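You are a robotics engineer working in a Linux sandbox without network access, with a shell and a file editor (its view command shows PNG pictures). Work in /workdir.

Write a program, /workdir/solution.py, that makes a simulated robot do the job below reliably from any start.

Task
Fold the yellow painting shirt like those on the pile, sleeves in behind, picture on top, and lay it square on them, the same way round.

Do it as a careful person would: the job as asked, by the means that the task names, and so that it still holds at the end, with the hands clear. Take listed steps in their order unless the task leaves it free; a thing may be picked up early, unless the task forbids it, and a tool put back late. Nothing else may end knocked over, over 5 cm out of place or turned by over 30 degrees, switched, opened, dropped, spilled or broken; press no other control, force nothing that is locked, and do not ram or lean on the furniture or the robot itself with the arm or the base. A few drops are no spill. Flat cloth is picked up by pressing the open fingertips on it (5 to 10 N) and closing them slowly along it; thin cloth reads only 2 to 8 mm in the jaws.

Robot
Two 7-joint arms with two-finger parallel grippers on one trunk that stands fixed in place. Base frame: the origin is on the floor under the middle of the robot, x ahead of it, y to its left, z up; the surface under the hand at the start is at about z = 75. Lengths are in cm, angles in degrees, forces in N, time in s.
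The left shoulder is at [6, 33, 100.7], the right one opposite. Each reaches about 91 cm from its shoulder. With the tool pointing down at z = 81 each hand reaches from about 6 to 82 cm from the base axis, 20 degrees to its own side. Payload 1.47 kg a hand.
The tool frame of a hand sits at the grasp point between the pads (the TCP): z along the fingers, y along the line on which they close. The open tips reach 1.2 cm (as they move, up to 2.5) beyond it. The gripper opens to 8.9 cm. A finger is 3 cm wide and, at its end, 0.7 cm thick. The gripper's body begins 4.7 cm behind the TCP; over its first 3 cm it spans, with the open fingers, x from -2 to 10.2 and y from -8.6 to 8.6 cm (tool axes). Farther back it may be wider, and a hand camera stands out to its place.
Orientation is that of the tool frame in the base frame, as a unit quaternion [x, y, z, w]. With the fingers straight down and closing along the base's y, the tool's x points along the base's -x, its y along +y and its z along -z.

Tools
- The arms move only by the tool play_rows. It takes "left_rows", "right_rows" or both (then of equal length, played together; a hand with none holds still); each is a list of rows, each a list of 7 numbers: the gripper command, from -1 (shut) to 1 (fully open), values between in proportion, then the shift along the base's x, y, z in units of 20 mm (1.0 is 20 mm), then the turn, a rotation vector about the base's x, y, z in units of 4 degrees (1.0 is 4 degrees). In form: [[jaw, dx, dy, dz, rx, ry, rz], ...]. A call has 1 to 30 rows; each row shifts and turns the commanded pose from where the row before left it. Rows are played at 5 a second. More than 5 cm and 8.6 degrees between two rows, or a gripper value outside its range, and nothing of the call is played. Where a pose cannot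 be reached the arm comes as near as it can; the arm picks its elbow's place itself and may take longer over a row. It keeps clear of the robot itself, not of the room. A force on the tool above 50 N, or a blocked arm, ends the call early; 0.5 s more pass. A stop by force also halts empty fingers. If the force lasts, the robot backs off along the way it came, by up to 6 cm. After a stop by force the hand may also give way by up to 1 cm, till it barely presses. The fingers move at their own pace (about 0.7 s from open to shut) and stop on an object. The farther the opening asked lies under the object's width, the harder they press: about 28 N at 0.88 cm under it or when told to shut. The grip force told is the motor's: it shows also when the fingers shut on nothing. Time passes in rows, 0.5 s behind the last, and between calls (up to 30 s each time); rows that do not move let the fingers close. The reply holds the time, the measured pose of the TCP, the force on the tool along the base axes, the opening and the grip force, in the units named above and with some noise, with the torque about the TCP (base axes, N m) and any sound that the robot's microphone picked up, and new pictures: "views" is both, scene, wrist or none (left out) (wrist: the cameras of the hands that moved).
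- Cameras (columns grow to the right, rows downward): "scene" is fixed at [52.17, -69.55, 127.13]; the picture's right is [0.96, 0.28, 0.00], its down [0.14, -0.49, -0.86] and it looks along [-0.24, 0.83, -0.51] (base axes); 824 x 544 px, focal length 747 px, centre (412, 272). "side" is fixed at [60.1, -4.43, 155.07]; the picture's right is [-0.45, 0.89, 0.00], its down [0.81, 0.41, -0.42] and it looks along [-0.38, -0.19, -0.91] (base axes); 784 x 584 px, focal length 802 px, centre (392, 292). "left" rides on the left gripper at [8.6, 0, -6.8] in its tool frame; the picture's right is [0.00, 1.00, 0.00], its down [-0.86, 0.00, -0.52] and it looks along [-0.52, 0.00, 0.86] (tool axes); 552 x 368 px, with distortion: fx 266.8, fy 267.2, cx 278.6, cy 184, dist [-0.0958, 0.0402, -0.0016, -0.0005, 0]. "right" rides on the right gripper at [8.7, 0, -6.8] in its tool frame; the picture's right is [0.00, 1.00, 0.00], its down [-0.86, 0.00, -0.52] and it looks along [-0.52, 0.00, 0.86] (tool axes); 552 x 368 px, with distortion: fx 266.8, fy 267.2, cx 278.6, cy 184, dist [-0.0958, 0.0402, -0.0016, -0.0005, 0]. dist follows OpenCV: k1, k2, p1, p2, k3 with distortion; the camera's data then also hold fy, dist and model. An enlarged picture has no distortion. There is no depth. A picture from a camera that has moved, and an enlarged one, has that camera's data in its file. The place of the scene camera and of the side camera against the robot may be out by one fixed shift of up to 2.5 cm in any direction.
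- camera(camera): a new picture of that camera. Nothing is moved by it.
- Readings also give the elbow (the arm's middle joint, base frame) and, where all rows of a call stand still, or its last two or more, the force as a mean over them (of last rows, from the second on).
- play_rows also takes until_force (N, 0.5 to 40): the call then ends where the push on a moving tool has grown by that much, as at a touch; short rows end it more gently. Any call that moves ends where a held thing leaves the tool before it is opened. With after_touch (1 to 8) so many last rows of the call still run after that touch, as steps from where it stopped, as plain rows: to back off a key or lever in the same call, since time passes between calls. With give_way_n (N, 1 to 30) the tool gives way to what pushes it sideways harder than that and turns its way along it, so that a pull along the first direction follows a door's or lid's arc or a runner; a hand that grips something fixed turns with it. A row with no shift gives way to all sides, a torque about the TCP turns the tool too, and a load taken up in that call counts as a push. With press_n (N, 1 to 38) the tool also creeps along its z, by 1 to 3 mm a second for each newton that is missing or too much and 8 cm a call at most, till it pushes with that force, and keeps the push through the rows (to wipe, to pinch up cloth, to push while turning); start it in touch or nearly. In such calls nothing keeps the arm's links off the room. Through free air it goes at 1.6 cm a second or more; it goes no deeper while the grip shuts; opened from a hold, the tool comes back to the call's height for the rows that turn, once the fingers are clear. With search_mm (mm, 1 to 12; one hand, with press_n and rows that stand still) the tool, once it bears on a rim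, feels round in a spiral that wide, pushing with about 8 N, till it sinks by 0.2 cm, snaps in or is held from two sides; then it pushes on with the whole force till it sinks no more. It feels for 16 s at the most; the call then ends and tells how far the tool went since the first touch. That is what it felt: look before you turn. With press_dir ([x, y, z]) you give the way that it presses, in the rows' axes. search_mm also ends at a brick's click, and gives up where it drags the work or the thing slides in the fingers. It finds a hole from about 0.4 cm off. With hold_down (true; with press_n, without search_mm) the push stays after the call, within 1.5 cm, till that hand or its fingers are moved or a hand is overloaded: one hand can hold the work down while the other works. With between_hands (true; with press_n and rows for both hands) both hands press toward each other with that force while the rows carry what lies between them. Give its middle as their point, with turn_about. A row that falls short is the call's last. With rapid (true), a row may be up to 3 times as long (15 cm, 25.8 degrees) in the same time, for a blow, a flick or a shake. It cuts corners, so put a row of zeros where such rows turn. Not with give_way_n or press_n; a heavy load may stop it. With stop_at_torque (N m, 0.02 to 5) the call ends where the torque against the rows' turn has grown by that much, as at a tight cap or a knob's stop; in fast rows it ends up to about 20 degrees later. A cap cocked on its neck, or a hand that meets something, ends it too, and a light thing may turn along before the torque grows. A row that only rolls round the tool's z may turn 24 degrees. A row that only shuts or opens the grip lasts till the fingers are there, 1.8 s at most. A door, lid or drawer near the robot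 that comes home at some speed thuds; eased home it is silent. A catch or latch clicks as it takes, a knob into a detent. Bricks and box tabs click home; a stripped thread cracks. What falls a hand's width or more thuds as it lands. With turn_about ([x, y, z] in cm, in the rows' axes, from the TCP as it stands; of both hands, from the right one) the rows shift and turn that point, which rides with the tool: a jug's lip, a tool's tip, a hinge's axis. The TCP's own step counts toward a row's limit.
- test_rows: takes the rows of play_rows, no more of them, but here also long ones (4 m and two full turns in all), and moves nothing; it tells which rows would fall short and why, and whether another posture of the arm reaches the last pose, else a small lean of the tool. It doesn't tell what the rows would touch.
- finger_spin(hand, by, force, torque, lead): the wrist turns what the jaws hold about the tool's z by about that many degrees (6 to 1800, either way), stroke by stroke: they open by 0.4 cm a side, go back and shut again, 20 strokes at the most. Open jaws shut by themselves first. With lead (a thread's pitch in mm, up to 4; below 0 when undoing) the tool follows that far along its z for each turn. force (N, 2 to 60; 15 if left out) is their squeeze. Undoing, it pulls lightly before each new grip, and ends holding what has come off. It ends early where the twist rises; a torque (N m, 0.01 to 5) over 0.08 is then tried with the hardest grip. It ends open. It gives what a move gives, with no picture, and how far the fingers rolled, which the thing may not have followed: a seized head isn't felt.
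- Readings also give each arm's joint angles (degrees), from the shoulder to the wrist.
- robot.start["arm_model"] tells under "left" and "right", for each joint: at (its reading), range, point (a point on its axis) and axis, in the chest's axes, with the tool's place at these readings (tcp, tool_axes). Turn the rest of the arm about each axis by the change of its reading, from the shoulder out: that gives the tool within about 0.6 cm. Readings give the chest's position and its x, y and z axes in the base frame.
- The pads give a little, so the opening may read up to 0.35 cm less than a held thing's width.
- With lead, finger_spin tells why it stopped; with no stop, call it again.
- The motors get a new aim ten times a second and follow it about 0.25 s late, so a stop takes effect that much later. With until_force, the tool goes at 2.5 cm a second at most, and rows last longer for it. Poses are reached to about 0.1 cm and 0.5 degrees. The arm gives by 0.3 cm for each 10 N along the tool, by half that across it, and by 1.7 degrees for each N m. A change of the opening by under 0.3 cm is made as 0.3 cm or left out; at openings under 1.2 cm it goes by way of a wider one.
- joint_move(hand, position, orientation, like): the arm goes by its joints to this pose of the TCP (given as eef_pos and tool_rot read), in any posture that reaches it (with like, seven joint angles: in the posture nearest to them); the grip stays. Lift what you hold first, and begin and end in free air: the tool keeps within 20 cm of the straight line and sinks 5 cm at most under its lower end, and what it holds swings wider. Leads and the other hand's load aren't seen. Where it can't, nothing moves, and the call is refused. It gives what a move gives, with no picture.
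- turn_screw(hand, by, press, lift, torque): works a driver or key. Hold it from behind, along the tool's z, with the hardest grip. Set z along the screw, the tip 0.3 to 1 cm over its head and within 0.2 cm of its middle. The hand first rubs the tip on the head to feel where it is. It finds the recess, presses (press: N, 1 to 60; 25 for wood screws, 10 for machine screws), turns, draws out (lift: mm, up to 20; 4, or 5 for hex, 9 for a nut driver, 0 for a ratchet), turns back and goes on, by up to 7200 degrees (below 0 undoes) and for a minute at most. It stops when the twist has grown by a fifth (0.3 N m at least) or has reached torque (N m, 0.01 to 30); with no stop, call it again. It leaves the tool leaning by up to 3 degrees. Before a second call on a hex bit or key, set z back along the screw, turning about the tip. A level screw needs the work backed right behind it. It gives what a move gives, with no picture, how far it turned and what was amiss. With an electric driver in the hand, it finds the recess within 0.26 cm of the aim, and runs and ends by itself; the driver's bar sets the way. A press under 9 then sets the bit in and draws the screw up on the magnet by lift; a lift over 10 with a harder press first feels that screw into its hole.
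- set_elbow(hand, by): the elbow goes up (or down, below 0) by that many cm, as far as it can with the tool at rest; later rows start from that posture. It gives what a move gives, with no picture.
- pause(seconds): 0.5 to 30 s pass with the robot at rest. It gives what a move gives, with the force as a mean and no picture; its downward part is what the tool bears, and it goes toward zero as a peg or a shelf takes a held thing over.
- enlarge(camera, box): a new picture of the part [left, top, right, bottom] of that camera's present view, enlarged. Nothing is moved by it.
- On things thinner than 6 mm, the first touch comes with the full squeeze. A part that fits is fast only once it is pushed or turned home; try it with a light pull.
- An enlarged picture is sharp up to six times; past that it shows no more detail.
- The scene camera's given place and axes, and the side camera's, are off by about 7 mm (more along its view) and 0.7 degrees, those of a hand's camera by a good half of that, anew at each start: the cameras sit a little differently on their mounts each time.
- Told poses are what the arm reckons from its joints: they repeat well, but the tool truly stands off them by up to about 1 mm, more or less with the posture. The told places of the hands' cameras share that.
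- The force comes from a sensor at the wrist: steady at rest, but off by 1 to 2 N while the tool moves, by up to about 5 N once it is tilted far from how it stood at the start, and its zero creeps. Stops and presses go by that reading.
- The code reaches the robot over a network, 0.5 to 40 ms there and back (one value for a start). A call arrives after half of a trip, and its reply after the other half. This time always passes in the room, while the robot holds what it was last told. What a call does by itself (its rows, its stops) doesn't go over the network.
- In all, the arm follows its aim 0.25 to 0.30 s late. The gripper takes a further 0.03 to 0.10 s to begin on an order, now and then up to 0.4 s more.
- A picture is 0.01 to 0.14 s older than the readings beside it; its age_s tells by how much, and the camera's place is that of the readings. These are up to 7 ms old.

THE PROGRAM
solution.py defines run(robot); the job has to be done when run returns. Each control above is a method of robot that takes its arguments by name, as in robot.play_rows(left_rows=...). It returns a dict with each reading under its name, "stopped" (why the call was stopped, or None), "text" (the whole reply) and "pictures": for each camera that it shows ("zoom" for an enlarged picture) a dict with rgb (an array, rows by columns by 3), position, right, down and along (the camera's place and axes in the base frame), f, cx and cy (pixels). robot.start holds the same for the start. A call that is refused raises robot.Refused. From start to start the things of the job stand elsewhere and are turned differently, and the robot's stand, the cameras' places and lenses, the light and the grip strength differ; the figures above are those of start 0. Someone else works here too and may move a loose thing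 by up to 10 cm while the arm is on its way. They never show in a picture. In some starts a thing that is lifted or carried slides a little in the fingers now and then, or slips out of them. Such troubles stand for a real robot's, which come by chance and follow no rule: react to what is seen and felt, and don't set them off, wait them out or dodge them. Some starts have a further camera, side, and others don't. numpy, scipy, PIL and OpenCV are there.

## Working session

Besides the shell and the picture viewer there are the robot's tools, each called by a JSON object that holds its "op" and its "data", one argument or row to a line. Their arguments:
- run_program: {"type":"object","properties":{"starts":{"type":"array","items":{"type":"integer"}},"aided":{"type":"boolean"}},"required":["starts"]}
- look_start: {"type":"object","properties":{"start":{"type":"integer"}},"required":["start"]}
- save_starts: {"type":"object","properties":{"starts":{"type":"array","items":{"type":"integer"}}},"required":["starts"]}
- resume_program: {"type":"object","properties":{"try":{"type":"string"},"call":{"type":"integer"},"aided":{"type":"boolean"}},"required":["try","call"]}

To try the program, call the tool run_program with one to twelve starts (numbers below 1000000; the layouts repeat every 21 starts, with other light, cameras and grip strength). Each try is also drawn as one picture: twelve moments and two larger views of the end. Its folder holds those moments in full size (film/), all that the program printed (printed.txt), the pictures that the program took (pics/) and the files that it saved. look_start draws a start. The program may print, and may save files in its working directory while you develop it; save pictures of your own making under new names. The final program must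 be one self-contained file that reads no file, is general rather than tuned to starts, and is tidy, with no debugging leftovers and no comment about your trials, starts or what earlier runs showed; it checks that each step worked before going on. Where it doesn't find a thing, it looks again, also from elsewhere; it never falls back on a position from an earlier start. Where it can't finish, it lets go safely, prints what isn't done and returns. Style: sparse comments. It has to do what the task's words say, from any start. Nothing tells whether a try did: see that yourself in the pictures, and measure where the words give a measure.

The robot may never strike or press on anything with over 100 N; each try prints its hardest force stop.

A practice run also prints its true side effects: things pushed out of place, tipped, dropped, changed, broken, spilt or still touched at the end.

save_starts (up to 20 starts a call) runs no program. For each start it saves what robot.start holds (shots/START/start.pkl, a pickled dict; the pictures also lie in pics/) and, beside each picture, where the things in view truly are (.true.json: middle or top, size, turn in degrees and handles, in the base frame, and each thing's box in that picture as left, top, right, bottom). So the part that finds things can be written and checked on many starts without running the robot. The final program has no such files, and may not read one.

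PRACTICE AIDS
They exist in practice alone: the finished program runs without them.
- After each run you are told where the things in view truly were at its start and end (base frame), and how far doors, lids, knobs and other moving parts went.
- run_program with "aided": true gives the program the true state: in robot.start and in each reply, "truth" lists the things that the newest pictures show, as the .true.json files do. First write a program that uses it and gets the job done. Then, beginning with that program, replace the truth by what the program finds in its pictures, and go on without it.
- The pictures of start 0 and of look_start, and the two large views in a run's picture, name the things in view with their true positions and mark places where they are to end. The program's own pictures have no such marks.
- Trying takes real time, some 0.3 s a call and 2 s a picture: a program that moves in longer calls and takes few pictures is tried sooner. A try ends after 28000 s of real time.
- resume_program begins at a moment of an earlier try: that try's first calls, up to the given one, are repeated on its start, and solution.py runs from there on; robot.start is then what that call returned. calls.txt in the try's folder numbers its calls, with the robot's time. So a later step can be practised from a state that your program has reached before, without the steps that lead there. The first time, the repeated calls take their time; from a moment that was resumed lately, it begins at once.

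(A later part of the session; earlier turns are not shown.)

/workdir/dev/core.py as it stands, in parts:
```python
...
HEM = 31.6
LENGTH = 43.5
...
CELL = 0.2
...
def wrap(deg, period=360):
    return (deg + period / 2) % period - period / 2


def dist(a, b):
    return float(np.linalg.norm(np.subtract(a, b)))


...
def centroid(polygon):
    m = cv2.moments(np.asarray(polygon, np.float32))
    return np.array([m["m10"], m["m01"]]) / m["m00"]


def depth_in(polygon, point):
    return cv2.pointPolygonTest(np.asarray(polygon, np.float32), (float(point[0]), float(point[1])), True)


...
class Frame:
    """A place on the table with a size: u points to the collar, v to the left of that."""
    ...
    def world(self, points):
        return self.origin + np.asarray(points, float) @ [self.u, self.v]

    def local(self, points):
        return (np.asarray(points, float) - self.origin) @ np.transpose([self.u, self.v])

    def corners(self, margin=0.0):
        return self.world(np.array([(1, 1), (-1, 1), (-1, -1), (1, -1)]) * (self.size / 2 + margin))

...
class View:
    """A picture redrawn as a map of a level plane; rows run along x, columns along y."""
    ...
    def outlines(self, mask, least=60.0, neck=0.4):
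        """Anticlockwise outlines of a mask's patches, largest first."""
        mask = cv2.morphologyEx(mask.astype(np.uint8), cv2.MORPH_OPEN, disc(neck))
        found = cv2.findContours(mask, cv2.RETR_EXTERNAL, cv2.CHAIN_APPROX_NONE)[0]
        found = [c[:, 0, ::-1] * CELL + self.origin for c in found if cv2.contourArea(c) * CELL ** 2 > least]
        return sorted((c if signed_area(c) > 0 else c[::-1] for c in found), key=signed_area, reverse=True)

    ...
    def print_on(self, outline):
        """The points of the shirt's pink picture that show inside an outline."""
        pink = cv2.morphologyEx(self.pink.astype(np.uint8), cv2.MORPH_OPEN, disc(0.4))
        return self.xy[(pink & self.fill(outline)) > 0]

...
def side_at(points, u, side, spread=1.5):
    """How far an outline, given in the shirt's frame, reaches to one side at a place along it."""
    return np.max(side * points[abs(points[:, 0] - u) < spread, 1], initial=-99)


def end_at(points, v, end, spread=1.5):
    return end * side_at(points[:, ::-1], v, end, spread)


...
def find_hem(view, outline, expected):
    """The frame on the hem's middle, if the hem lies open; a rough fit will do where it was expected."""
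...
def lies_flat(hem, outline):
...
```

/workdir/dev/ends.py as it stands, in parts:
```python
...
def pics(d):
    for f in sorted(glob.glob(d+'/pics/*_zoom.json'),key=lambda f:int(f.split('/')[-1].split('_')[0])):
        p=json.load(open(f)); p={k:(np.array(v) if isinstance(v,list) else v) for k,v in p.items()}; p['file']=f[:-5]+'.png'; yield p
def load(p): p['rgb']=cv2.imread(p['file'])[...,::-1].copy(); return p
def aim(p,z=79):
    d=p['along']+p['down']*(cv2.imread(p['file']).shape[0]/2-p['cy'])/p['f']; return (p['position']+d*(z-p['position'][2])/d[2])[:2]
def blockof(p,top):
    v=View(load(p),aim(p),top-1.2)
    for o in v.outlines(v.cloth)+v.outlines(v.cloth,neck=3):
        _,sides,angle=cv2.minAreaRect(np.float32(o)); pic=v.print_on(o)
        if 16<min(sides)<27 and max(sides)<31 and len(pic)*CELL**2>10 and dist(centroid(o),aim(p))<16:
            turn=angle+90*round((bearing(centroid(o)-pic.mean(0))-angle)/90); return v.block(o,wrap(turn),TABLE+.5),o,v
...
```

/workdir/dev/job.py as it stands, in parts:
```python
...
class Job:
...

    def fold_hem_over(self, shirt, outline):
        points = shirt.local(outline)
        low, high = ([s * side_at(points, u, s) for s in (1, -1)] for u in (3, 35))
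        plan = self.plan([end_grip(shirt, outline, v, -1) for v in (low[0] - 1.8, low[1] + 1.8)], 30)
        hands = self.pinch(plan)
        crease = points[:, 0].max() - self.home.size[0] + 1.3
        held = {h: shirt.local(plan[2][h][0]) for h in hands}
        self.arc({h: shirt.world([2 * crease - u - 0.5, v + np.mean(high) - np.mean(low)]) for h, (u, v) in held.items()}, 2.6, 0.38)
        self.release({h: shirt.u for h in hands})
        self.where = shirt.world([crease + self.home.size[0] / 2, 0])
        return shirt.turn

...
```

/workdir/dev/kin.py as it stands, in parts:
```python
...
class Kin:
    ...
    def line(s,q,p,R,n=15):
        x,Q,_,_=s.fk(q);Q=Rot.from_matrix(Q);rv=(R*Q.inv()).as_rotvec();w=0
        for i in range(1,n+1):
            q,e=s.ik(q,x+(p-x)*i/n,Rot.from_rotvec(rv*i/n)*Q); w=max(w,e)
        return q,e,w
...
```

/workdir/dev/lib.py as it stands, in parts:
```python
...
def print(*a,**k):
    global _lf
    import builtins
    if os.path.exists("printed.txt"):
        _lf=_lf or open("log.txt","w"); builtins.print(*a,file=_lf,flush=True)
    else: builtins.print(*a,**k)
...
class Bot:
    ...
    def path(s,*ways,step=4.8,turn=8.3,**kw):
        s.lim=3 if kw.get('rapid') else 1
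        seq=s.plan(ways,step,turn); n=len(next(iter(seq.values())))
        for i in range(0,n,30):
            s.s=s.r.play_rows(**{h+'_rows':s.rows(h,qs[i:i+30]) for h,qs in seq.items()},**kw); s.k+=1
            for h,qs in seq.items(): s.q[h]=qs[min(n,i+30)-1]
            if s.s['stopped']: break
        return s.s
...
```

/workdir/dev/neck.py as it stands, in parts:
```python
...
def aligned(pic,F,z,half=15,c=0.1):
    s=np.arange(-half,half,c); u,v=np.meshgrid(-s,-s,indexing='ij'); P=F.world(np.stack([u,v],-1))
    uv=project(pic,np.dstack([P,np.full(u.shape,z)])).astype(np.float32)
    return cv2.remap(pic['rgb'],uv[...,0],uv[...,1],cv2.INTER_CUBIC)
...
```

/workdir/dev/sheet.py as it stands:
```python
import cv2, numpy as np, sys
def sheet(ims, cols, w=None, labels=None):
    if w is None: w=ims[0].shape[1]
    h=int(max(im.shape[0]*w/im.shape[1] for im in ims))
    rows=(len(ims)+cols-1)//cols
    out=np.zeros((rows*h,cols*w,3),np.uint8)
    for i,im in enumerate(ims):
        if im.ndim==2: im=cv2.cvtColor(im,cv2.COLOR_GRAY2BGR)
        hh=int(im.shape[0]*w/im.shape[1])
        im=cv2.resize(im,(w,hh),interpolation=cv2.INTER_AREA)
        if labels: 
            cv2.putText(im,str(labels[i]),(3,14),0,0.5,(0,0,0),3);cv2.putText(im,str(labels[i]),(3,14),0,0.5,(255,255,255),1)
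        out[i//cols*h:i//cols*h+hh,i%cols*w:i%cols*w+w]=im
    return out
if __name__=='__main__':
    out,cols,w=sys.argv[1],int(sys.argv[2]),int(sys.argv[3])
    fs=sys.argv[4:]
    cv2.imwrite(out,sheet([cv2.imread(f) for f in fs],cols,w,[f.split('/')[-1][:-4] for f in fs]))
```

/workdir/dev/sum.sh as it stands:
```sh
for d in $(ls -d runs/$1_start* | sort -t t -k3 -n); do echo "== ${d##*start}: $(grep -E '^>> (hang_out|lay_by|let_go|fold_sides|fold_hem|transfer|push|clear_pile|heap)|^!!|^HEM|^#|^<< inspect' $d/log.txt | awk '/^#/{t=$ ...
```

```bash
cd /workdir; ls runs/055_start104/pics/*.png | sed 's/.*\///' | tr '\n' ' '; echo; wc -l runs/055_start104/calls.txt; grep -c enlarge runs/055_start104/calls.txt; grep enlarge runs/055_start104/calls.txt | awk '{printf "%s ", $1}'; echo; for s in 100 101 102 103 104 105 106 107 108 109 110 111; do tail -1 runs/055_start$s/calls.txt; done
```

```text
000_left.png 000_right.png 000_scene.png 000_side.png 002_left.png 003_right.png 007_zoom.png 013_zoom.png 017_zoom.png 028_zoom.png 040_zoom.png 052_zoom.png 073_zoom.png 087_zoom.png 098_zoom.png 109_zoom.png 118_zoom.png 126_zoom.png 134_zoom.png 141_zoom.png 151_zoom.png 154_zoom.png 178_zoom.png 197_zoom.png 200_zoom.png 203_zoom.png 216_zoom.png 219_zoom.png 231_zoom.png 239_zoom.png 251_zoom.png 260_zoom.png 270_zoom.png 286_zoom.png 296_zoom.png 306_zoom.png 315_zoom.png 325_zoom.png 332_zoom.png 340_zoom.png 349_zoom.png 357_zoom.png 365_zoom.png 368_zoom.png 392_zoom.png 
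343 runs/055_start104/calls.txt
39
6 11 14 22 31 40 55 66 75 84 91 98 105 112 120 123 144 161 164 167 179 182 192 200 211 219 228 243 252 261 270 279 286 293 302 309 317 320 342 
180 408.4 s play_rows
176 373.0 s play_rows
170 362.1 s play_rows
153 332.6 s play_rows
343 757.2 s play_rows
620 1413.6 s play_rows
357 782.1 s play_rows
196 425.8 s play_rows
458 1035.3 s play_rows
199 439.7 s play_rows
163 332.0 s play_rows
185 383.9 s play_rows
```

```bash
cd /workdir; awk '$1>=140 && $1<=200 {printf "%s:%s:%s ", $1, $2, substr($4,1,4)} END {print ""}' runs/055_start104/calls.txt | fold -w 200; python3 - <<'E'
import cv2,numpy as np
ims=[]
for n in (178,197,200,203,216,219,231,239):
    im=cv2.imread(f'runs/055_start104/pics/{n:03d}_zoom.png'); im=cv2.resize(im,(480,320)); cv2.putText(im,str(n),(5,25),0,0.9,(0,0,255),2); ims.append(im)
cv2.imwrite('pics/a.png',np.vstack([np.hstack(ims[:4]),np.hstack(ims[4:])]))
E
```

```text
140:319.0:play 141:321.6:play 142:323.9:play 143:325.3:play 144:325.4:enla 145:327.6:play 146:328.4:play 147:329.8:play 148:333.1:play 149:334.2:play 150:335.8:play 151:337.0:play 152:339.4:play 153:3
44.4:play 154:347.2:play 155:349.1:play 156:350.9:play 157:354.6:play 158:355.6:play 159:357.1:play 160:358.7:play 161:358.8:enla 162:360.6:play 163:362.1:play 164:362.1:enla 165:363.6:play 166:366.0:
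play 167:366.0:enla 168:368.5:play 169:371.5:play 170:372.7:play 171:374.9:play 172:376.5:play 173:377.5:play 174:379.7:play 175:383.0:play 176:385.2:play 177:386.0:play 178:389.3:play 179:389.3:enla 
180:390.9:play 181:392.5:play 182:392.5:enla 183:395.0:play 184:398.8:play 185:400.8:play 186:403.0:play 187:406.2:play 188:409.8:play 189:411.6:play 190:413.9:play 191:416.5:play 192:416.5:enla 193:4
19.0:play 194:420.8:play 195:422.8:play 196:425.0:play 197:428.5:play 198:432.8:play 199:435.1:play 200:435.2:enla 
```

View /workdir/pics/a.png

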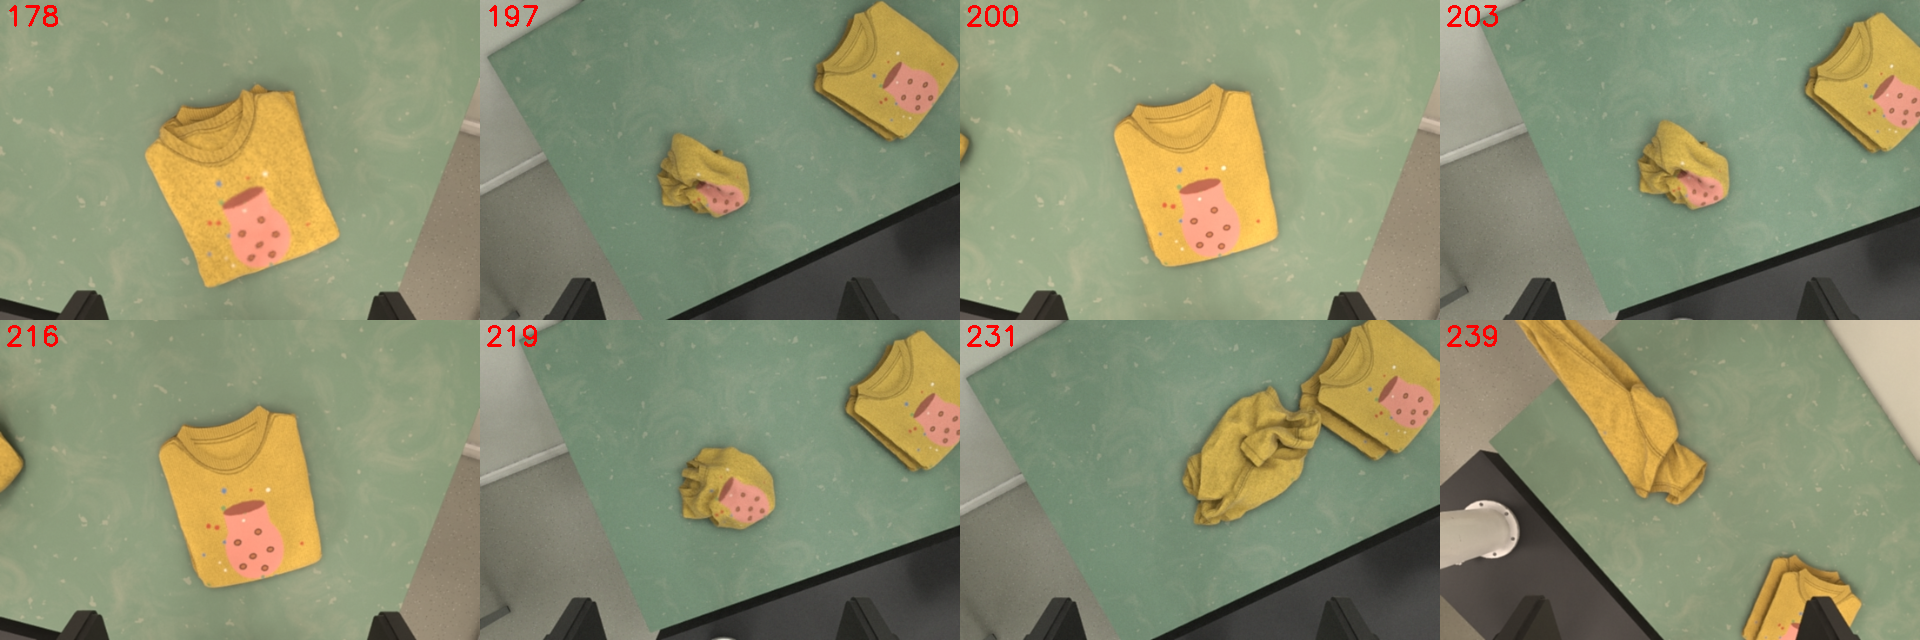

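```bash
cd /workdir; cp solution.py dev/final_055.py; cat > solution.py <<'E'
def run(robot):
    print(robot.start.get("stopped"), robot.start.get("clock"))
    print(robot.start["text"][:900])
E
```

```text
(no output)
```

{"op": "resume_program", "data": {
  "try": "runs/055_start105",
  "call": 258
}}

```text
start 105: the program ran to its end; ended at 584 s after 0 calls; force stops 0; side effects: smock pile was pushed out of place; picture: runs/056_start105/film.png
truly, at the start (base frame, cm): yellow painting shirt middle [46.1, -20.8, 77.6], its own corners (two of the hem, then the upper outer ends) [[47.7, -21.8, 75.1], [45.5, -15.5, 75.1], [44.0, -11.5, 75.5], [51.2, -29.3, 75.1]], the middle of its top edge [48.2, -9.5, 75.1], 24% lying open; folded painting shirt middle [36.0, -58.2, 78.1], turned -95.0 degrees; folded painting shirt middle [37.0, -58.3, 76.0], turned -98.0 degrees
truly, at the end (base frame, cm): yellow painting shirt middle [39.3, -4.4, 76.4], its own corners (two of the hem, then the upper outer ends) [[27.3, -4.8, 76.4], [28.8, -6.0, 76.3], [40.8, -7.7, 77.0], [38.4, -9.8, 76.5]], the middle of its top edge [29.4, -3.4, 75.2], 26% lying open; folded painting shirt middle [35.5, -42.2, 78.1], turned -81.0 degrees; folded painting shirt middle [36.5, -41.3, 76.0], turned -81.0 degrees
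None 583.8
clock: 583.8
left_eef_pos: [47.32, 1.87, 84.44]
left_tool_rot: [0.708, 0.706, 0.001, -0.001]
left_force: [-0.4, -1.1, -0.1]
left_ft_torque: [0.16, -0.07, 0.0]
left_gripper_width: 5.62
left_gripper_force: 0.1
left_joint angles: [35.2, 17.8, 1.9, 115.6, -0.9, 46.7, 127.4]
left_elbow: [17.3, 24.78, 127.0]
right_eef_pos: [47.4, -12.17, 84.7]
right_tool_rot: [0.706, -0.705, -0.046, -0.05]
right_force: [0.5, 0.4, 0.2]
right_ft_torque: [-0.05, 0.07, 0.02]
right_gripper_width: 5.66
right_gripper_force: 0.1
right_joint angles: [-80.7, -32.2, 100.3, 127.9, 50.3, 54.4, 78.5]
right_elbow: [8.4, -16.01, 125.0]
left joints allow a turn about the tool's z of: [340.0, -50.0]
right joints allow a turn about the tool's z of: [110.0, -270.0]
chest position: [-0.0, -0.01, 100.7]
chest axes: [[1.0, -0.0001, 0.0], [0.0001, 1.0, 0.0], [0.0, 0.0, 1.0]]
```

```bash
cd /workdir; ls runs/056_start105; cat runs/056_start105/calls.txt | tail -3; cp dev/final_055.py solution.py; ls runs/055_start105/pics/*.png | sed 's/.*\///; s/_zoom.png//' | tr '\n' ' '; echo; grep enlarge runs/055_start105/calls.txt | awk '{printf "%s ", $1}'
```

```text
calls.txt
film
film.png
printed.txt
solution.py
256 581.2 s play_rows
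257 581.2 s enlarge
258 583.8 s play_rows
000_left.png 000_right.png 000_scene.png 000_side.png 002_left.png 003_right.png 007 013 015 027 037 049 061 073 085 096 107 118 129 140 150 161 175 183 193 203 213 223 233 243 250 260 268 277 286 288 300 302 325 343 346 349 357 366 374 388 396 405 416 428 437 447 456 465 475 484 494 503 513 522 531 541 550 557 567 576 585 595 604 611 621 628 637 645 647 664 671 678 680 
6 11 13 22 29 38 47 56 65 74 83 92 101 110 119 128 141 148 157 166 175 184 193 202 209 218 225 234 242 244 255 257 279 296 299 302 309 318 325 339 346 355 365 376 385 394 403 412 421 430 439 448 457 466 475 484 493 500 509 518 527 536 545 552 561 568 577 585 587 603 610 617 619 
```

```bash
cd /workdir; cat dev/neck.py | head -30; cat > dev/flat.py <<'E'
import sys; sys.path.insert(0,'/workdir/dev')
from ends import *
d=sys.argv[1]; lo,hi=int(sys.argv[2]),int(sys.argv[3]); ims=[];L=[]
for p in pics(d):
    n=int(p['file'].split('/')[-1][:3])
    if not lo<=n<=hi: continue
    v=View(load(p),aim(p,75.5),75.5); os_=v.outlines(v.cloth); o=min(os_,key=lambda c:dist(centroid(c),aim(p,75.5)))
    hem=find_hem(v,o,180)
    if hem:
        q=hem.local(o)
        sides=np.array([[side_at(q,u,s,.5) for u in range(4,21,4)] for s in (1,-1)])-HEM/2
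        sl=np.array([side_at(q,32,s,7) for s in (1,-1)])-HEM/2
        tops=np.array([[end_at(q,s*w,1) for w in (5,11)] for s in (1,-1)])-[LENGTH,LENGTH-2.5]
        cor=[depth_in(o,hem.world([0,s*HEM/2])) for s in (1,-1)]
        print(n,'o',hem.origin.round(0),round(hem.turn),'flat',bool(lies_flat(hem,o)),'sides',sides.round(1).tolist(),'sl',sl.round(1),'tops',tops.round(1).tolist(),'cor',np.round(cor,1),'pink',round(len(v.print_on(o))*CELL**2))
    else: print(n,'no hem')
    ims.append(aligned(p,Frame(centroid(o),0),75.5,32,.2)[...,::-1]); L.append(str(n))
cv2.imwrite('/workdir/pics/a.png',sheet(ims,6,300,L))
E
python3 dev/flat.py runs/055_start105 37 170
```

```text
import sys,glob,re,pickle; sys.path.insert(0,'/workdir/dev')
from sheet import *
ns={}; exec(open('/workdir/dev/core.py').read()+open('/workdir/dev/job.py').read()+open('/workdir/dev/dbg.py').read(),ns); globals().update({k:v for k,v in ns.items() if not k.startswith('__')})
def fr(m): return Frame(np.array(m[1].split(),float),float(m[2]),np.array(m[3].split(),float))
def aligned(pic,F,z,half=15,c=0.1):
    s=np.arange(-half,half,c); u,v=np.meshgrid(-s,-s,indexing='ij'); P=F.world(np.stack([u,v],-1))
    uv=project(pic,np.dstack([P,np.full(u.shape,z)])).astype(np.float32)
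    return cv2.remap(pic['rgb'],uv[...,0],uv[...,1],cv2.INTER_CUBIC)
def cases(runs):
  for run in runs:
    for d in sorted(glob.glob(f'/workdir/runs/{run}_start*')):
        for l in open(d+'/log.txt'):
            if l.startswith('LOOK'): call=int(l.split()[3])
            if l.startswith(('<< measure_pile True','<< inspect')):
                F=fr(re.search(r'F\(\[(.*?)\],(.*?),\[(.*?)\]',l)); D=loadpic(f'{d}/p{call:03d}'); where,level=pickle.load(open(f'{d}/w{call:03d}.pkl','rb'))
                yield d.split('start')[-1],l.split()[1],l.split()[2],F,D,where,level
def axis(p):
    w,V=np.linalg.eigh(np.cov(p.T)); return wrap(bearing(V[:,1]),180)
if __name__=='__main__':
  ims=[];L=[]
  for s,kind,score,F,D,where,level in cases(sys.argv[1:]):
    v=View(D['pic'],where,level); o=[o for o in v.outlines(v.cloth) if depth_in(o,F.origin)>0][0]; p=F.local(v.print_on(o)); 
    if kind=='measure_pile': p0=p; a0=axis(p); ims.append(aligned(D['pic'],F,79.2)[...,::-1]); L.append(s); continue
    t=[t for t in D['truth'] if t['name'].startswith('yel')][0]; n=F.local(t['neck'][:2]); a=axis(p); q=F.local(o); mid=(q[:,1].max()+q[:,1].min())/2
    est=p.mean(0)[1]-p0.mean(0)[1]+15*np.radians(a-a0)
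    print(s,score,f'a0 {a0:.1f} a {a:.1f} print {p.mean(0)-p0.mean(0)} p0 {p0.mean(0)} est {est:.1f} true {n} mid {mid:.1f}')
    im=aligned(D['pic'],F,82)[...,::-1].copy(); cv2.circle(im,(int((15-n[1])*10),int((15-n[0])*10)),3,(0,0,0),-1); ims.append(im); L.append(f'{s} {score} {est:.1f}/{n[1]:.1f}')
  cv2.imwrite('/workdir/pics/a.png',sheet(ims[-30:],6,240,L[-30:]))
37 no hem
49 o [ 33. -12.] -6 flat False sides [[-0.2, -0.2, -0.1, -0.1, -0.1], [-0.5, -0.1, 0.1, -0.1, 0.1]] sl [6.1 4.3] tops [[-14.1, -11.3], [-14.3, -9.5]] cor [-1.  -1.1] pink 8
61 no hem
73 o [72. -5.] 180 flat False sides [[-0.3, -0.3, -0.3, -0.1, -0.1], [-0.5, -0.3, -0.3, -0.1, -0.1]] sl [8.9 7.7] tops [[-0.2, 0.1], [-0.4, -0.7]] cor [-1.7 -1. ] pink 0
85 o [71. -4.] 179 flat True sides [[-0.3, -0.5, -0.2, -0.1, -0.1], [-0.7, -0.1, -0.2, -0.0, 0.1]] sl [4.2 3.2] tops [[-0.4, 0.1], [-0.8, -0.8]] cor [-0.8 -1. ] pink 0
96 o [71. -4.] 179 flat True sides [[-0.3, -0.4, -0.3, -0.2, -0.1], [-0.9, -0.0, -0.1, 0.0, 0.1]] sl [3.7 2.9] tops [[-0.2, 0.2], [-0.6, -0.6]] cor [-0.4 -1.5] pink 0
107 o [71. -3.] 180 flat False sides [[-0.4, -0.6, -0.4, -0.4, -0.2], [-1.6, -0.2, 0.0, -0.0, 0.2]] sl [3.5 3.1] tops [[-0.3, 0.2], [-0.9, -1.2]] cor [-0.8 -1.8] pink 0
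118 o [71. -3.] 181 flat False sides [[-0.7, -0.7, -0.4, -0.5, -0.4], [-1.5, -0.6, -0.2, 0.3, 0.6]] sl [3.2 3.2] tops [[-0.5, -0.1], [-0.9, -0.9]] cor [-0.8 -1.6] pink 0
129 o [71. -3.] 180 flat False sides [[-0.9, -0.7, -0.5, -0.3, -0.3], [-1.5, -0.7, 0.1, 0.3, 0.3]] sl [3.8 3. ] tops [[-0.4, -0.1], [-0.8, -0.9]] cor [-1.  -1.9] pink 0
140 o [70. -3.] 180 flat False sides [[-1.0, -0.8, -0.8, -0.6, -0.4], [-1.4, -0.6, -0.4, 0.2, 0.4]] sl [3.8 3.4] tops [[-0.7, -0.2], [-1.1, -1.0]] cor [-1.3 -1.9] pink 0
150 o [71. -4.] 179 flat False sides [[-1.0, -0.8, -0.7, -0.7, -0.7], [-1.6, -0.8, -0.3, 0.1, 0.7]] sl [3.4 3.6] tops [[-0.3, 0.1], [-0.6, -0.5]] cor [-1.  -1.8] pink 0
161 o [71. -4.] 180 flat False sides [[-0.9, -0.9, -0.7, -0.5, -0.5], [-1.5, -0.7, -0.3, 0.1, 0.5]] sl [3.3 3.9] tops [[-0.2, 0.1], [-0.6, -0.5]] cor [-0.9 -1.9] pink 0
```

View /workdir/pics/a.png

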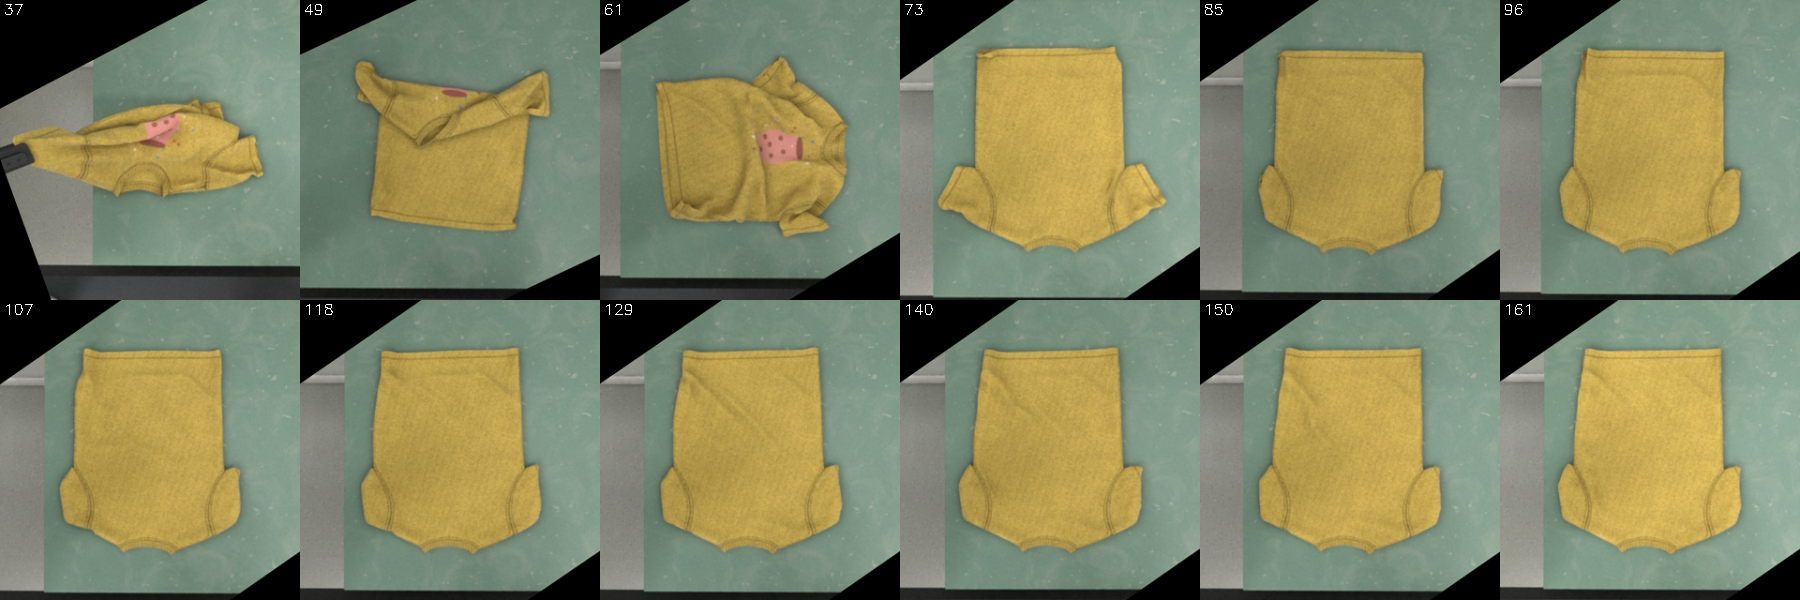

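```bash
cd /workdir; python3 dev/flat.py runs/055_start105 357 645 | cut -c1-200
```

```text
357 no hem
366 no hem
374 no hem
388 no hem
396 no hem
405 no hem
416 no hem
428 no hem
437 no hem
447 o [34. -3.] -6 flat False sides [[-0.3, -0.1, -0.1, -0.1, 0.1], [-0.7, -0.3, 0.1, -0.1, -0.0]] sl [7.9 7.6] tops [[-13.7, -10.5], [-13.5, -10.2]] cor [-1.1 -0.8] pink 0
456 no hem
465 o [72. -5.] 181 flat False sides [[-0.6, -0.3, -0.2, -0.1, 0.0], [-0.6, -0.3, -0.4, -0.5, -0.4]] sl [4.1 2.3] tops [[-0.8, -0.6], [-1.2, -1.2]] cor [-1.2 -0.5] pink 0
475 o [71. -4.] 180 flat False sides [[-0.5, -0.5, -0.3, -0.1, 0.1], [-0.3, -0.1, 0.1, -0.1, -0.3]] sl [4.5 2.5] tops [[-0.4, -0.1], [-0.8, -0.9]] cor [-0.7 -1.1] pink 0
484 o [71. -3.] 181 flat False sides [[-0.6, -0.5, -0.4, -0.2, -0.1], [-1.4, -0.3, -0.0, 0.1, -0.1]] sl [3.4 2.8] tops [[-0.3, -0.4], [-0.7, -0.7]] cor [-0.8 -1.6] pink 0
494 o [71. -4.] 181 flat False sides [[-0.7, -0.6, -0.4, -0.3, -0.1], [-1.3, -0.4, 0.0, 0.0, -0.1]] sl [3.4 2.9] tops [[-0.3, -0.2], [-0.7, -0.6]] cor [-0.7 -1.8] pink 0
503 o [70. -4.] 181 flat False sides [[-0.6, -0.7, -0.3, -0.2, -0.0], [-1.3, -0.1, -0.1, -0.0, -0.2]] sl [3.5 2.8] tops [[-0.4, -0.1], [-0.8, -0.5]] cor [-0.8 -1.6] pink 0
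513 o [71. -4.] 181 flat False sides [[-0.6, -0.7, -0.5, -0.4, -0.2], [-1.6, -0.3, -0.1, -0.0, -0.2]] sl [3.5 3. ] tops [[-0.3, -0.2], [-0.7, -0.6]] cor [-0.8 -1.6] pink 0
522 o [71. -3.] 180 flat False sides [[-1.0, -0.8, -0.6, -0.3, -0.1], [-1.2, -0.4, 0.0, -0.1, -0.3]] sl [3.4 2.8] tops [[-0.7, -0.4], [-1.0, -1.1]] cor [-1.1 -1.9] pink 0
531 o [71. -3.] 179 flat False sides [[-1.0, -0.9, -0.6, -0.4, -0.3], [-1.2, -0.7, -0.3, -0.0, -0.1]] sl [3.7 2.9] tops [[-0.9, -0.7], [-1.1, -1.1]] cor [-1.2 -2.2] pink 0
541 o [70. -3.] 180 flat False sides [[-1.1, -0.9, -0.7, -0.7, -0.4], [-1.7, -0.9, -0.5, 0.1, 0.2]] sl [3.2 3. ] tops [[-0.6, -0.7], [-1.1, -1.0]] cor [-1.3 -1.9] pink 0
550 no hem
557 no hem
567 o [33. -6.] -2 flat False sides [[-0.3, 0.0, 0.2, 0.1, 0.3], [-0.0, -0.2, 0.1, 0.1, 0.2]] sl [5.6 4.7] tops [[-15.3, -11.0], [-15.0, -10.3]] cor [-1.1 -1. ] pink 0
576 o [47. 10.] 269 flat False sides [[-0.6, -0.6, -0.5, -0.5, -0.6], [-0.2, -0.4, -0.5, -0.5, -1.4]] sl [2.4 4.3] tops [[-4.5, -5.3], [-6.5, -6.1]] cor [-1.1 -1.2] pink 0
585 o [72. -5.] 181 flat True sides [[-0.2, -0.0, -0.1, -0.1, -0.1], [-0.0, -0.4, -0.1, -0.1, -0.1]] sl [3. 7.] tops [[-0.5, -0.5], [-0.7, -1.3]] cor [-0.5 -0.6] pink 0
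595 o [71. -4.] 179 flat True sides [[-0.4, -0.6, -0.3, -0.1, -0.0], [-0.4, -0.2, -0.1, -0.1, 0.2]] sl [3.1 7.9] tops [[-0.2, -0.2], [-0.1, -0.6]] cor [-0.6 -0.6] pink 0
604 o [71. -4.] 180 flat True sides [[-0.4, -0.3, -0.0, 0.1, 0.1], [-0.3, -0.1, 0.1, 0.1, 0.1]] sl [3.2 3.6] tops [[-0.4, -0.1], [-0.4, -0.9]] cor [-0.3 -0.6] pink 0
611 no hem
621 no hem
628 no hem
637 no hem
645 no hem
```

View /workdir/pics/a.png

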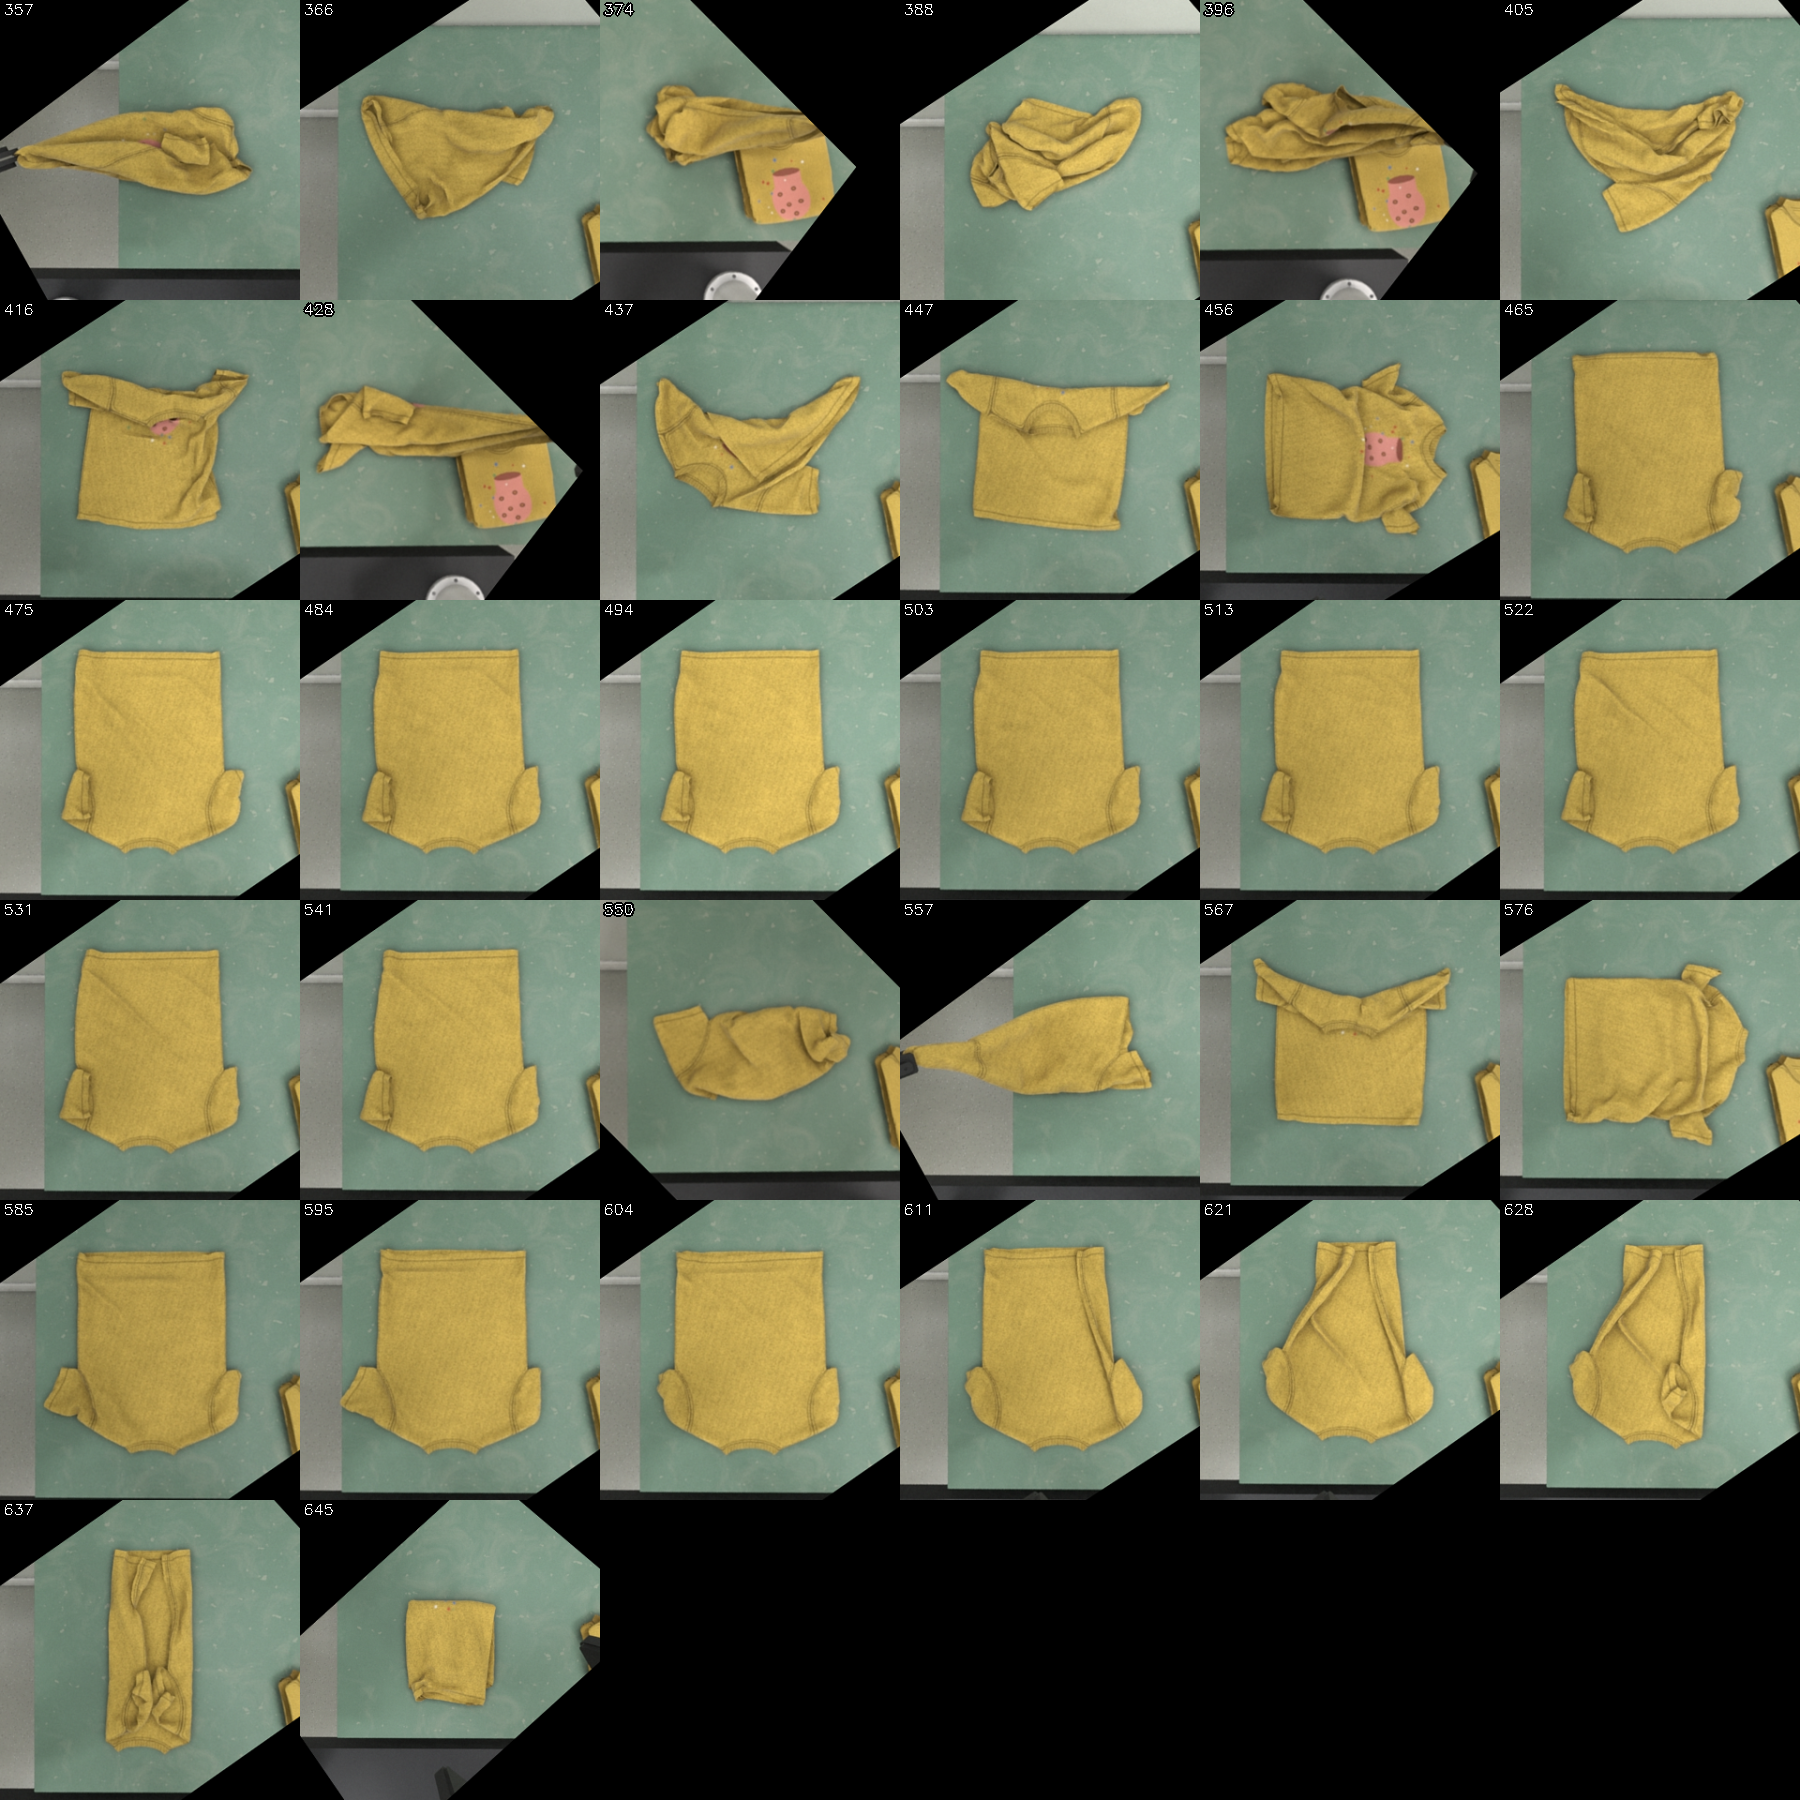

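```bash
cd /workdir; for r in 049 050 051; do sh dev/sum.sh $r 2>/dev/null | cut -c1-420; done | sed 's/fold_hem_over/fho/g; s/transfer/tr/g; s/hang_out/HANG/g; s/clear_pile/CLR/g' | tail -26
```

```text
== 44: [-] HANG [c] sleeves [H] hem [Hu] hem [H*] hem [H*] fold_sides@172 fho push tr <0.56>@317 push T=343
== 58: [-] HANG [Hu] hem [Hu*] hem [Hu] hem [H*] hem [H*] fold_sides@180 fho push tr <0.28>@319 push T=346
== 21: [-] HANG [-] HANG [c] sleeves [H] hem [H] hem [H*] hem [H*] hem [H*] hem [H*] hem [H*] hem [H*] hem [H*] hem [H*] hem [H*] hem [H*] hem [H*] hem [H*] hem T=471
== 22: [-] HANG [Hu] hem [Hu*] hem [Hu] hem [H*] hem [H] hem [H*] hem [H*] hem [H*] hem [H*] hem [H*] hem [H*] hem [H*] hem [H*] hem [H*] hem [H*] hem [H*] hem [H*] hem [H*] T=456
== 26: [-] HANG !HANG:fingers let_go [-] HANG [-u] HANG [c] sleeves [H] hem [H] hem [H*] hem [H*] hem [H*] hem [H*] hem [H*] hem [H*] hem [H*] hem [H*] hem [H*] hem [H*] hem [H*] hem [H*] hem T=473
== 27: [-] HANG [Hu] hem [Hu*] hem [Hu] hem [H*] hem [H] hem [H] hem [H] hem [H] HANG [c] sleeves [H] hem [H] hem [H*] hem [H*] hem [H*] hem [H*] hem T=471
== 28: [-] HANG [Hu] hem [Hu*] hem [Hu] hem [H*] hem [H*] hem [H*] hem [H*] hem [H*] hem [H*] hem [H*] hem [H*] hem [H*] hem [H*] hem [H*] hem [H*] hem [H*] hem [H*] T=431
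== 30: [-] HANG [cu] sleeves [H] hem [Hu] hem [H*] hem [H*] hem [H*] hem [H*] hem [H*] hem [H*] hem [H*] hem [H*] hem [H*] hem [H*] hem [H*] hem [H*] hem [H*] hem [H*] T=430
== 34: [c] HANG [H] hem [Hu] hem [H*] hem [H*] hem [H*] hem [H*] hem [H*] hem [H*] hem [H*] hem [H*] hem [H*] hem [H*] hem [H*] hem [H*] hem [H*] hem [H*] T=402
== 36: [-] HANG [Hu] hem [Hu*] hem [Hu] hem [H] hem [H] hem [H] hem [H*] hem [H*] hem [H] hem [H] hem [H] hem [H*] hem [H*] hem [H*] hem [H*] hem [H*] hem [H*] hem [H*] hem [H*] T=463
== 38: [c] HANG [-] HANG [-] HANG [c] sleeves [H] hem [H] hem [H*] hem [H*] hem [H*] hem [H*] hem [H*] hem [H*] hem [H*] hem [H*] hem [H*] hem [H*] hem [H*] hem [H*] hem T=473
== 39: [-] HANG [Hu] hem [Hu*] hem [Hu] hem [H*] hem [H*] hem [H*] hem [H*] hem [H*] hem [H*] hem [H*] hem [H*] hem [H*] hem [H*] hem [H*] hem [H*] hem [H*] hem [H*] T=440
== 40: [-] HANG [Hu] hem [Hu*] hem [Hu] hem [H*] hem [H*] hem [H*] hem [H*] hem [H*] hem [H*] hem [H*] hem [H*] hem [H*] hem [H*] hem [H*] hem [H*] hem [H*] hem [H*] T=427
== 44: [-] HANG [-] HANG [cu] sleeves [H] hem [Hu] hem [H*] hem [H*] hem [H*] hem [H*] hem [H*] hem [H*] hem [H*] hem [H*] hem [H*] hem [H*] hem [H*] hem [H] hem [H*] hem T=470
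== 43: [-] HANG [H] hem [Hu] hem [H*] hem [H*] hem [H*] hem [H*] fold_sides@186 fho tr <0.43>@303 T=315
== 45: push [-] HANG [-u] HANG [-] HANG [-] HANG [c] sleeves [H] hem [H] hem [H*] hem [H*] hem [H*] fold_sides@342 fho push tr <0.84>@483 CLR heap heap push [-u] HANG [c] sleeves [H] hem [H] hem [H*] hem [H*] hem [H*] fold_sides@770 fho push tr <0.82>@912 CLR heap heap push [-u] HANG [Hu] hem [Hu*] hem [Hu] hem [H*] hem [H*] hem [H*] hem [H*] fold_
== 46: [-] HANG [c] HANG [-] HANG [c] sleeves [H] hem [H] hem [H*] hem [H*] hem [H*] fold_sides@284 fho push tr <0.38>@422 push T=449
== 48: [-] HANG [H] hem [Hu] hem [H*] hem [H*] hem [H*] hem [H*] fold_sides@192 fho push tr <0.69>@336 push T=366
== 50: [-] HANG !lay:fingers let_go [c] HANG [cu] sleeves [H] hem [Hu] hem [H*] hem [H*] hem [H*] hem [H*] fold_sides@260 fho push tr <0.88>@403 CLR heap push [-u] HANG [cu] sleeves [c] sleeves [H] hem [H] hem [H*] hem [H*] hem [H*] fold_sides@660 fho push tr <0.45>@794 push T=819
== 51: [-] HANG [H] hem [Hu] hem [H*] hem [H*] hem [H*] hem [H*] fold_sides@192 fho push tr <0.21>@322 push T=339
== 52: push [-] HANG [-u] HANG [c] sleeves [-] HANG [cu] HANG [-u] HANG [c] sleeves [H] hem [H] hem [H*] hem [H*] hem [H*] fold_sides@399 fho tr <0.98>@533 CLR heap [-u] HANG [-] HANG [cu] sleeves [H] hem [Hu] hem [H*] hem [H*] hem [H*] hem [H*] fold_sides@850 fho tr <0.35>@972 push T=990
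== 54: [-] HANG [-u] HANG [-u] HANG [-] HANG [c] sleeves [H] hem [H] hem [H*] hem [H*] hem [H*] fold_sides@328 fho push tr <0.70>@458 push T=486
== 55: [-] HANG [-] HANG [-] HANG [-u] HANG [c] sleeves [-] HANG [cu] sleeves [H] hem [Hu] hem [H*] hem [H*] hem [H*] hem [H*] fold_sides@403 fho push tr <0.53>@545 push T=571
== 56: [-] HANG [c] HANG [c] sleeves [H] hem [H] hem [H*] hem [H*] hem [H*] fold_sides@241 fho push tr <0.76>@395 CLR heap push [-u] HANG [c] sleeves [H] hem [H] hem [H] hem [H] hem [H*] fold_sides@645 fho push tr <0.86>@805 CLR heap push [-u] HANG [c] sleeves [Hu] hem [c] HANG [c] sleeves [-] HANG [c] sleeves [H] hem [Hu] hem [H*] hem [H*] hem [H*
== 61: [-] HANG [Hu] hem [Hu*] hem [Hu] hem [H*] hem [H*] hem [H*] hem [H*] fold_sides@209 fho tr <0.51>@324 T=337
== 62: push [-] HANG [Hu] hem [Hu*] hem [Hu] hem [H] hem [H*] hem [H*] hem [H*] fold_sides@229 fho tr <0.84>@337 CLR heap [-u] HANG [cu] sleeves [H] hem [Hu] hem [H*] hem [H*] hem [H*] hem [H*] fold_sides@592 fho !pinch:cloth let_go CLR [-] HANG [cu] HANG [H] hem [H] hem [H*] hem [H*] hem [H*] fold_sides@875 fho tr <0.38>@991 T=1003
```

```bash
cd /workdir; cat > dev/flat2.py <<'E'
import sys; sys.path.insert(0,'/workdir/dev')
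from ends import *
for d in sorted(glob.glob(f'/workdir/runs/{sys.argv[1]}_start*')):
  out=''
  for p in pics(d):
    if abs(p['position'][2]-139)>1: continue
    v=View(load(p),aim(p,75.5),75.5); os_=v.outlines(v.cloth)
    if not os_: continue
    o=min(os_,key=lambda c:dist(centroid(c),aim(p,75.5)))
    hem=find_hem(v,o,180)
    out+='-' if not hem else 'h' if abs(wrap(hem.turn-180))>22 else '*' if lies_flat(hem,o) else 'H'
  print(d[-3:],out,flush=True)
E
python3 dev/flat2.py 055
```

```text
100 ---hHh****
101 ---h*h****
102 ---h*h****
103 ---hH-****
104 --hh****--------h-***
105 ---h-H**HHHHHH---h-H**-----------h-HHHHHHHHH--hh***
106 ---h*h****---------hh***
107 ------h-****
108 --------hh*H*H*H*-----------***
109 --------h-***
110 ---h-****
111 ---hHhH***
```

```bash
cd /workdir; cat > dev/t6.py <<'E'
import sys; sys.path.insert(0,'/workdir/dev')
from ends import *
P={int(p['file'].split('/')[-1][:3]):p for p in pics('/workdir/runs/055_start104')}
for n in (7,13,178,200,216,392):
    b=blockof(P[n],79.2); print(n,b[0].origin,round(b[0].turn),b[0].size,'max y',b[0].corners()[:,1].max().round(1), b[0].corners().round(0).tolist())
ims=[aligned(load(P[n]),Frame((44,0),0),76,35,.1)[...,::-1].copy() for n in (219,231)]
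for im in ims:
    for y in range(-30,31,10):
        cv2.line(im,(350-y*10,0),(350-y*10,700),(0,0,0),1); cv2.putText(im,str(y),(352-y*10,20),0,.6,(0,0,255),2)
    cv2.line(im,(0,350),(700,350),(0,0,0),1)
cv2.imwrite('/workdir/pics/a.png',np.hstack(ims))
E
python3 dev/t6.py
```

```text
7 [ 46.6 -22. ] 32 [22.4 18.5] max y -8.2 [[51.0, -8.0], [32.0, -20.0], [42.0, -36.0], [61.0, -24.0]]
13 [ 46.7 -22. ] 32 [22.4 18.5] max y -8.2 [[51.0, -8.0], [32.0, -20.0], [42.0, -36.0], [61.0, -24.0]]
178 [ 45.7 -21.7] 36 [24.2 21.1] max y -6.1 [[49.0, -6.0], [30.0, -20.0], [42.0, -37.0], [62.0, -23.0]]
200 [ 46.5 -21.4] 31 [22.5 18.5] max y -7.7 [[51.0, -8.0], [32.0, -19.0], [41.0, -35.0], [61.0, -24.0]]
216 [ 46.4 -21.4] 31 [22.4 18.4] max y -7.7 [[51.0, -8.0], [32.0, -19.0], [41.0, -35.0], [61.0, -24.0]]
392 [ 46.9 -23.5] 29 [24.4 21.5] max y -8.1 [[52.0, -8.0], [31.0, -20.0], [41.0, -39.0], [63.0, -27.0]]
```

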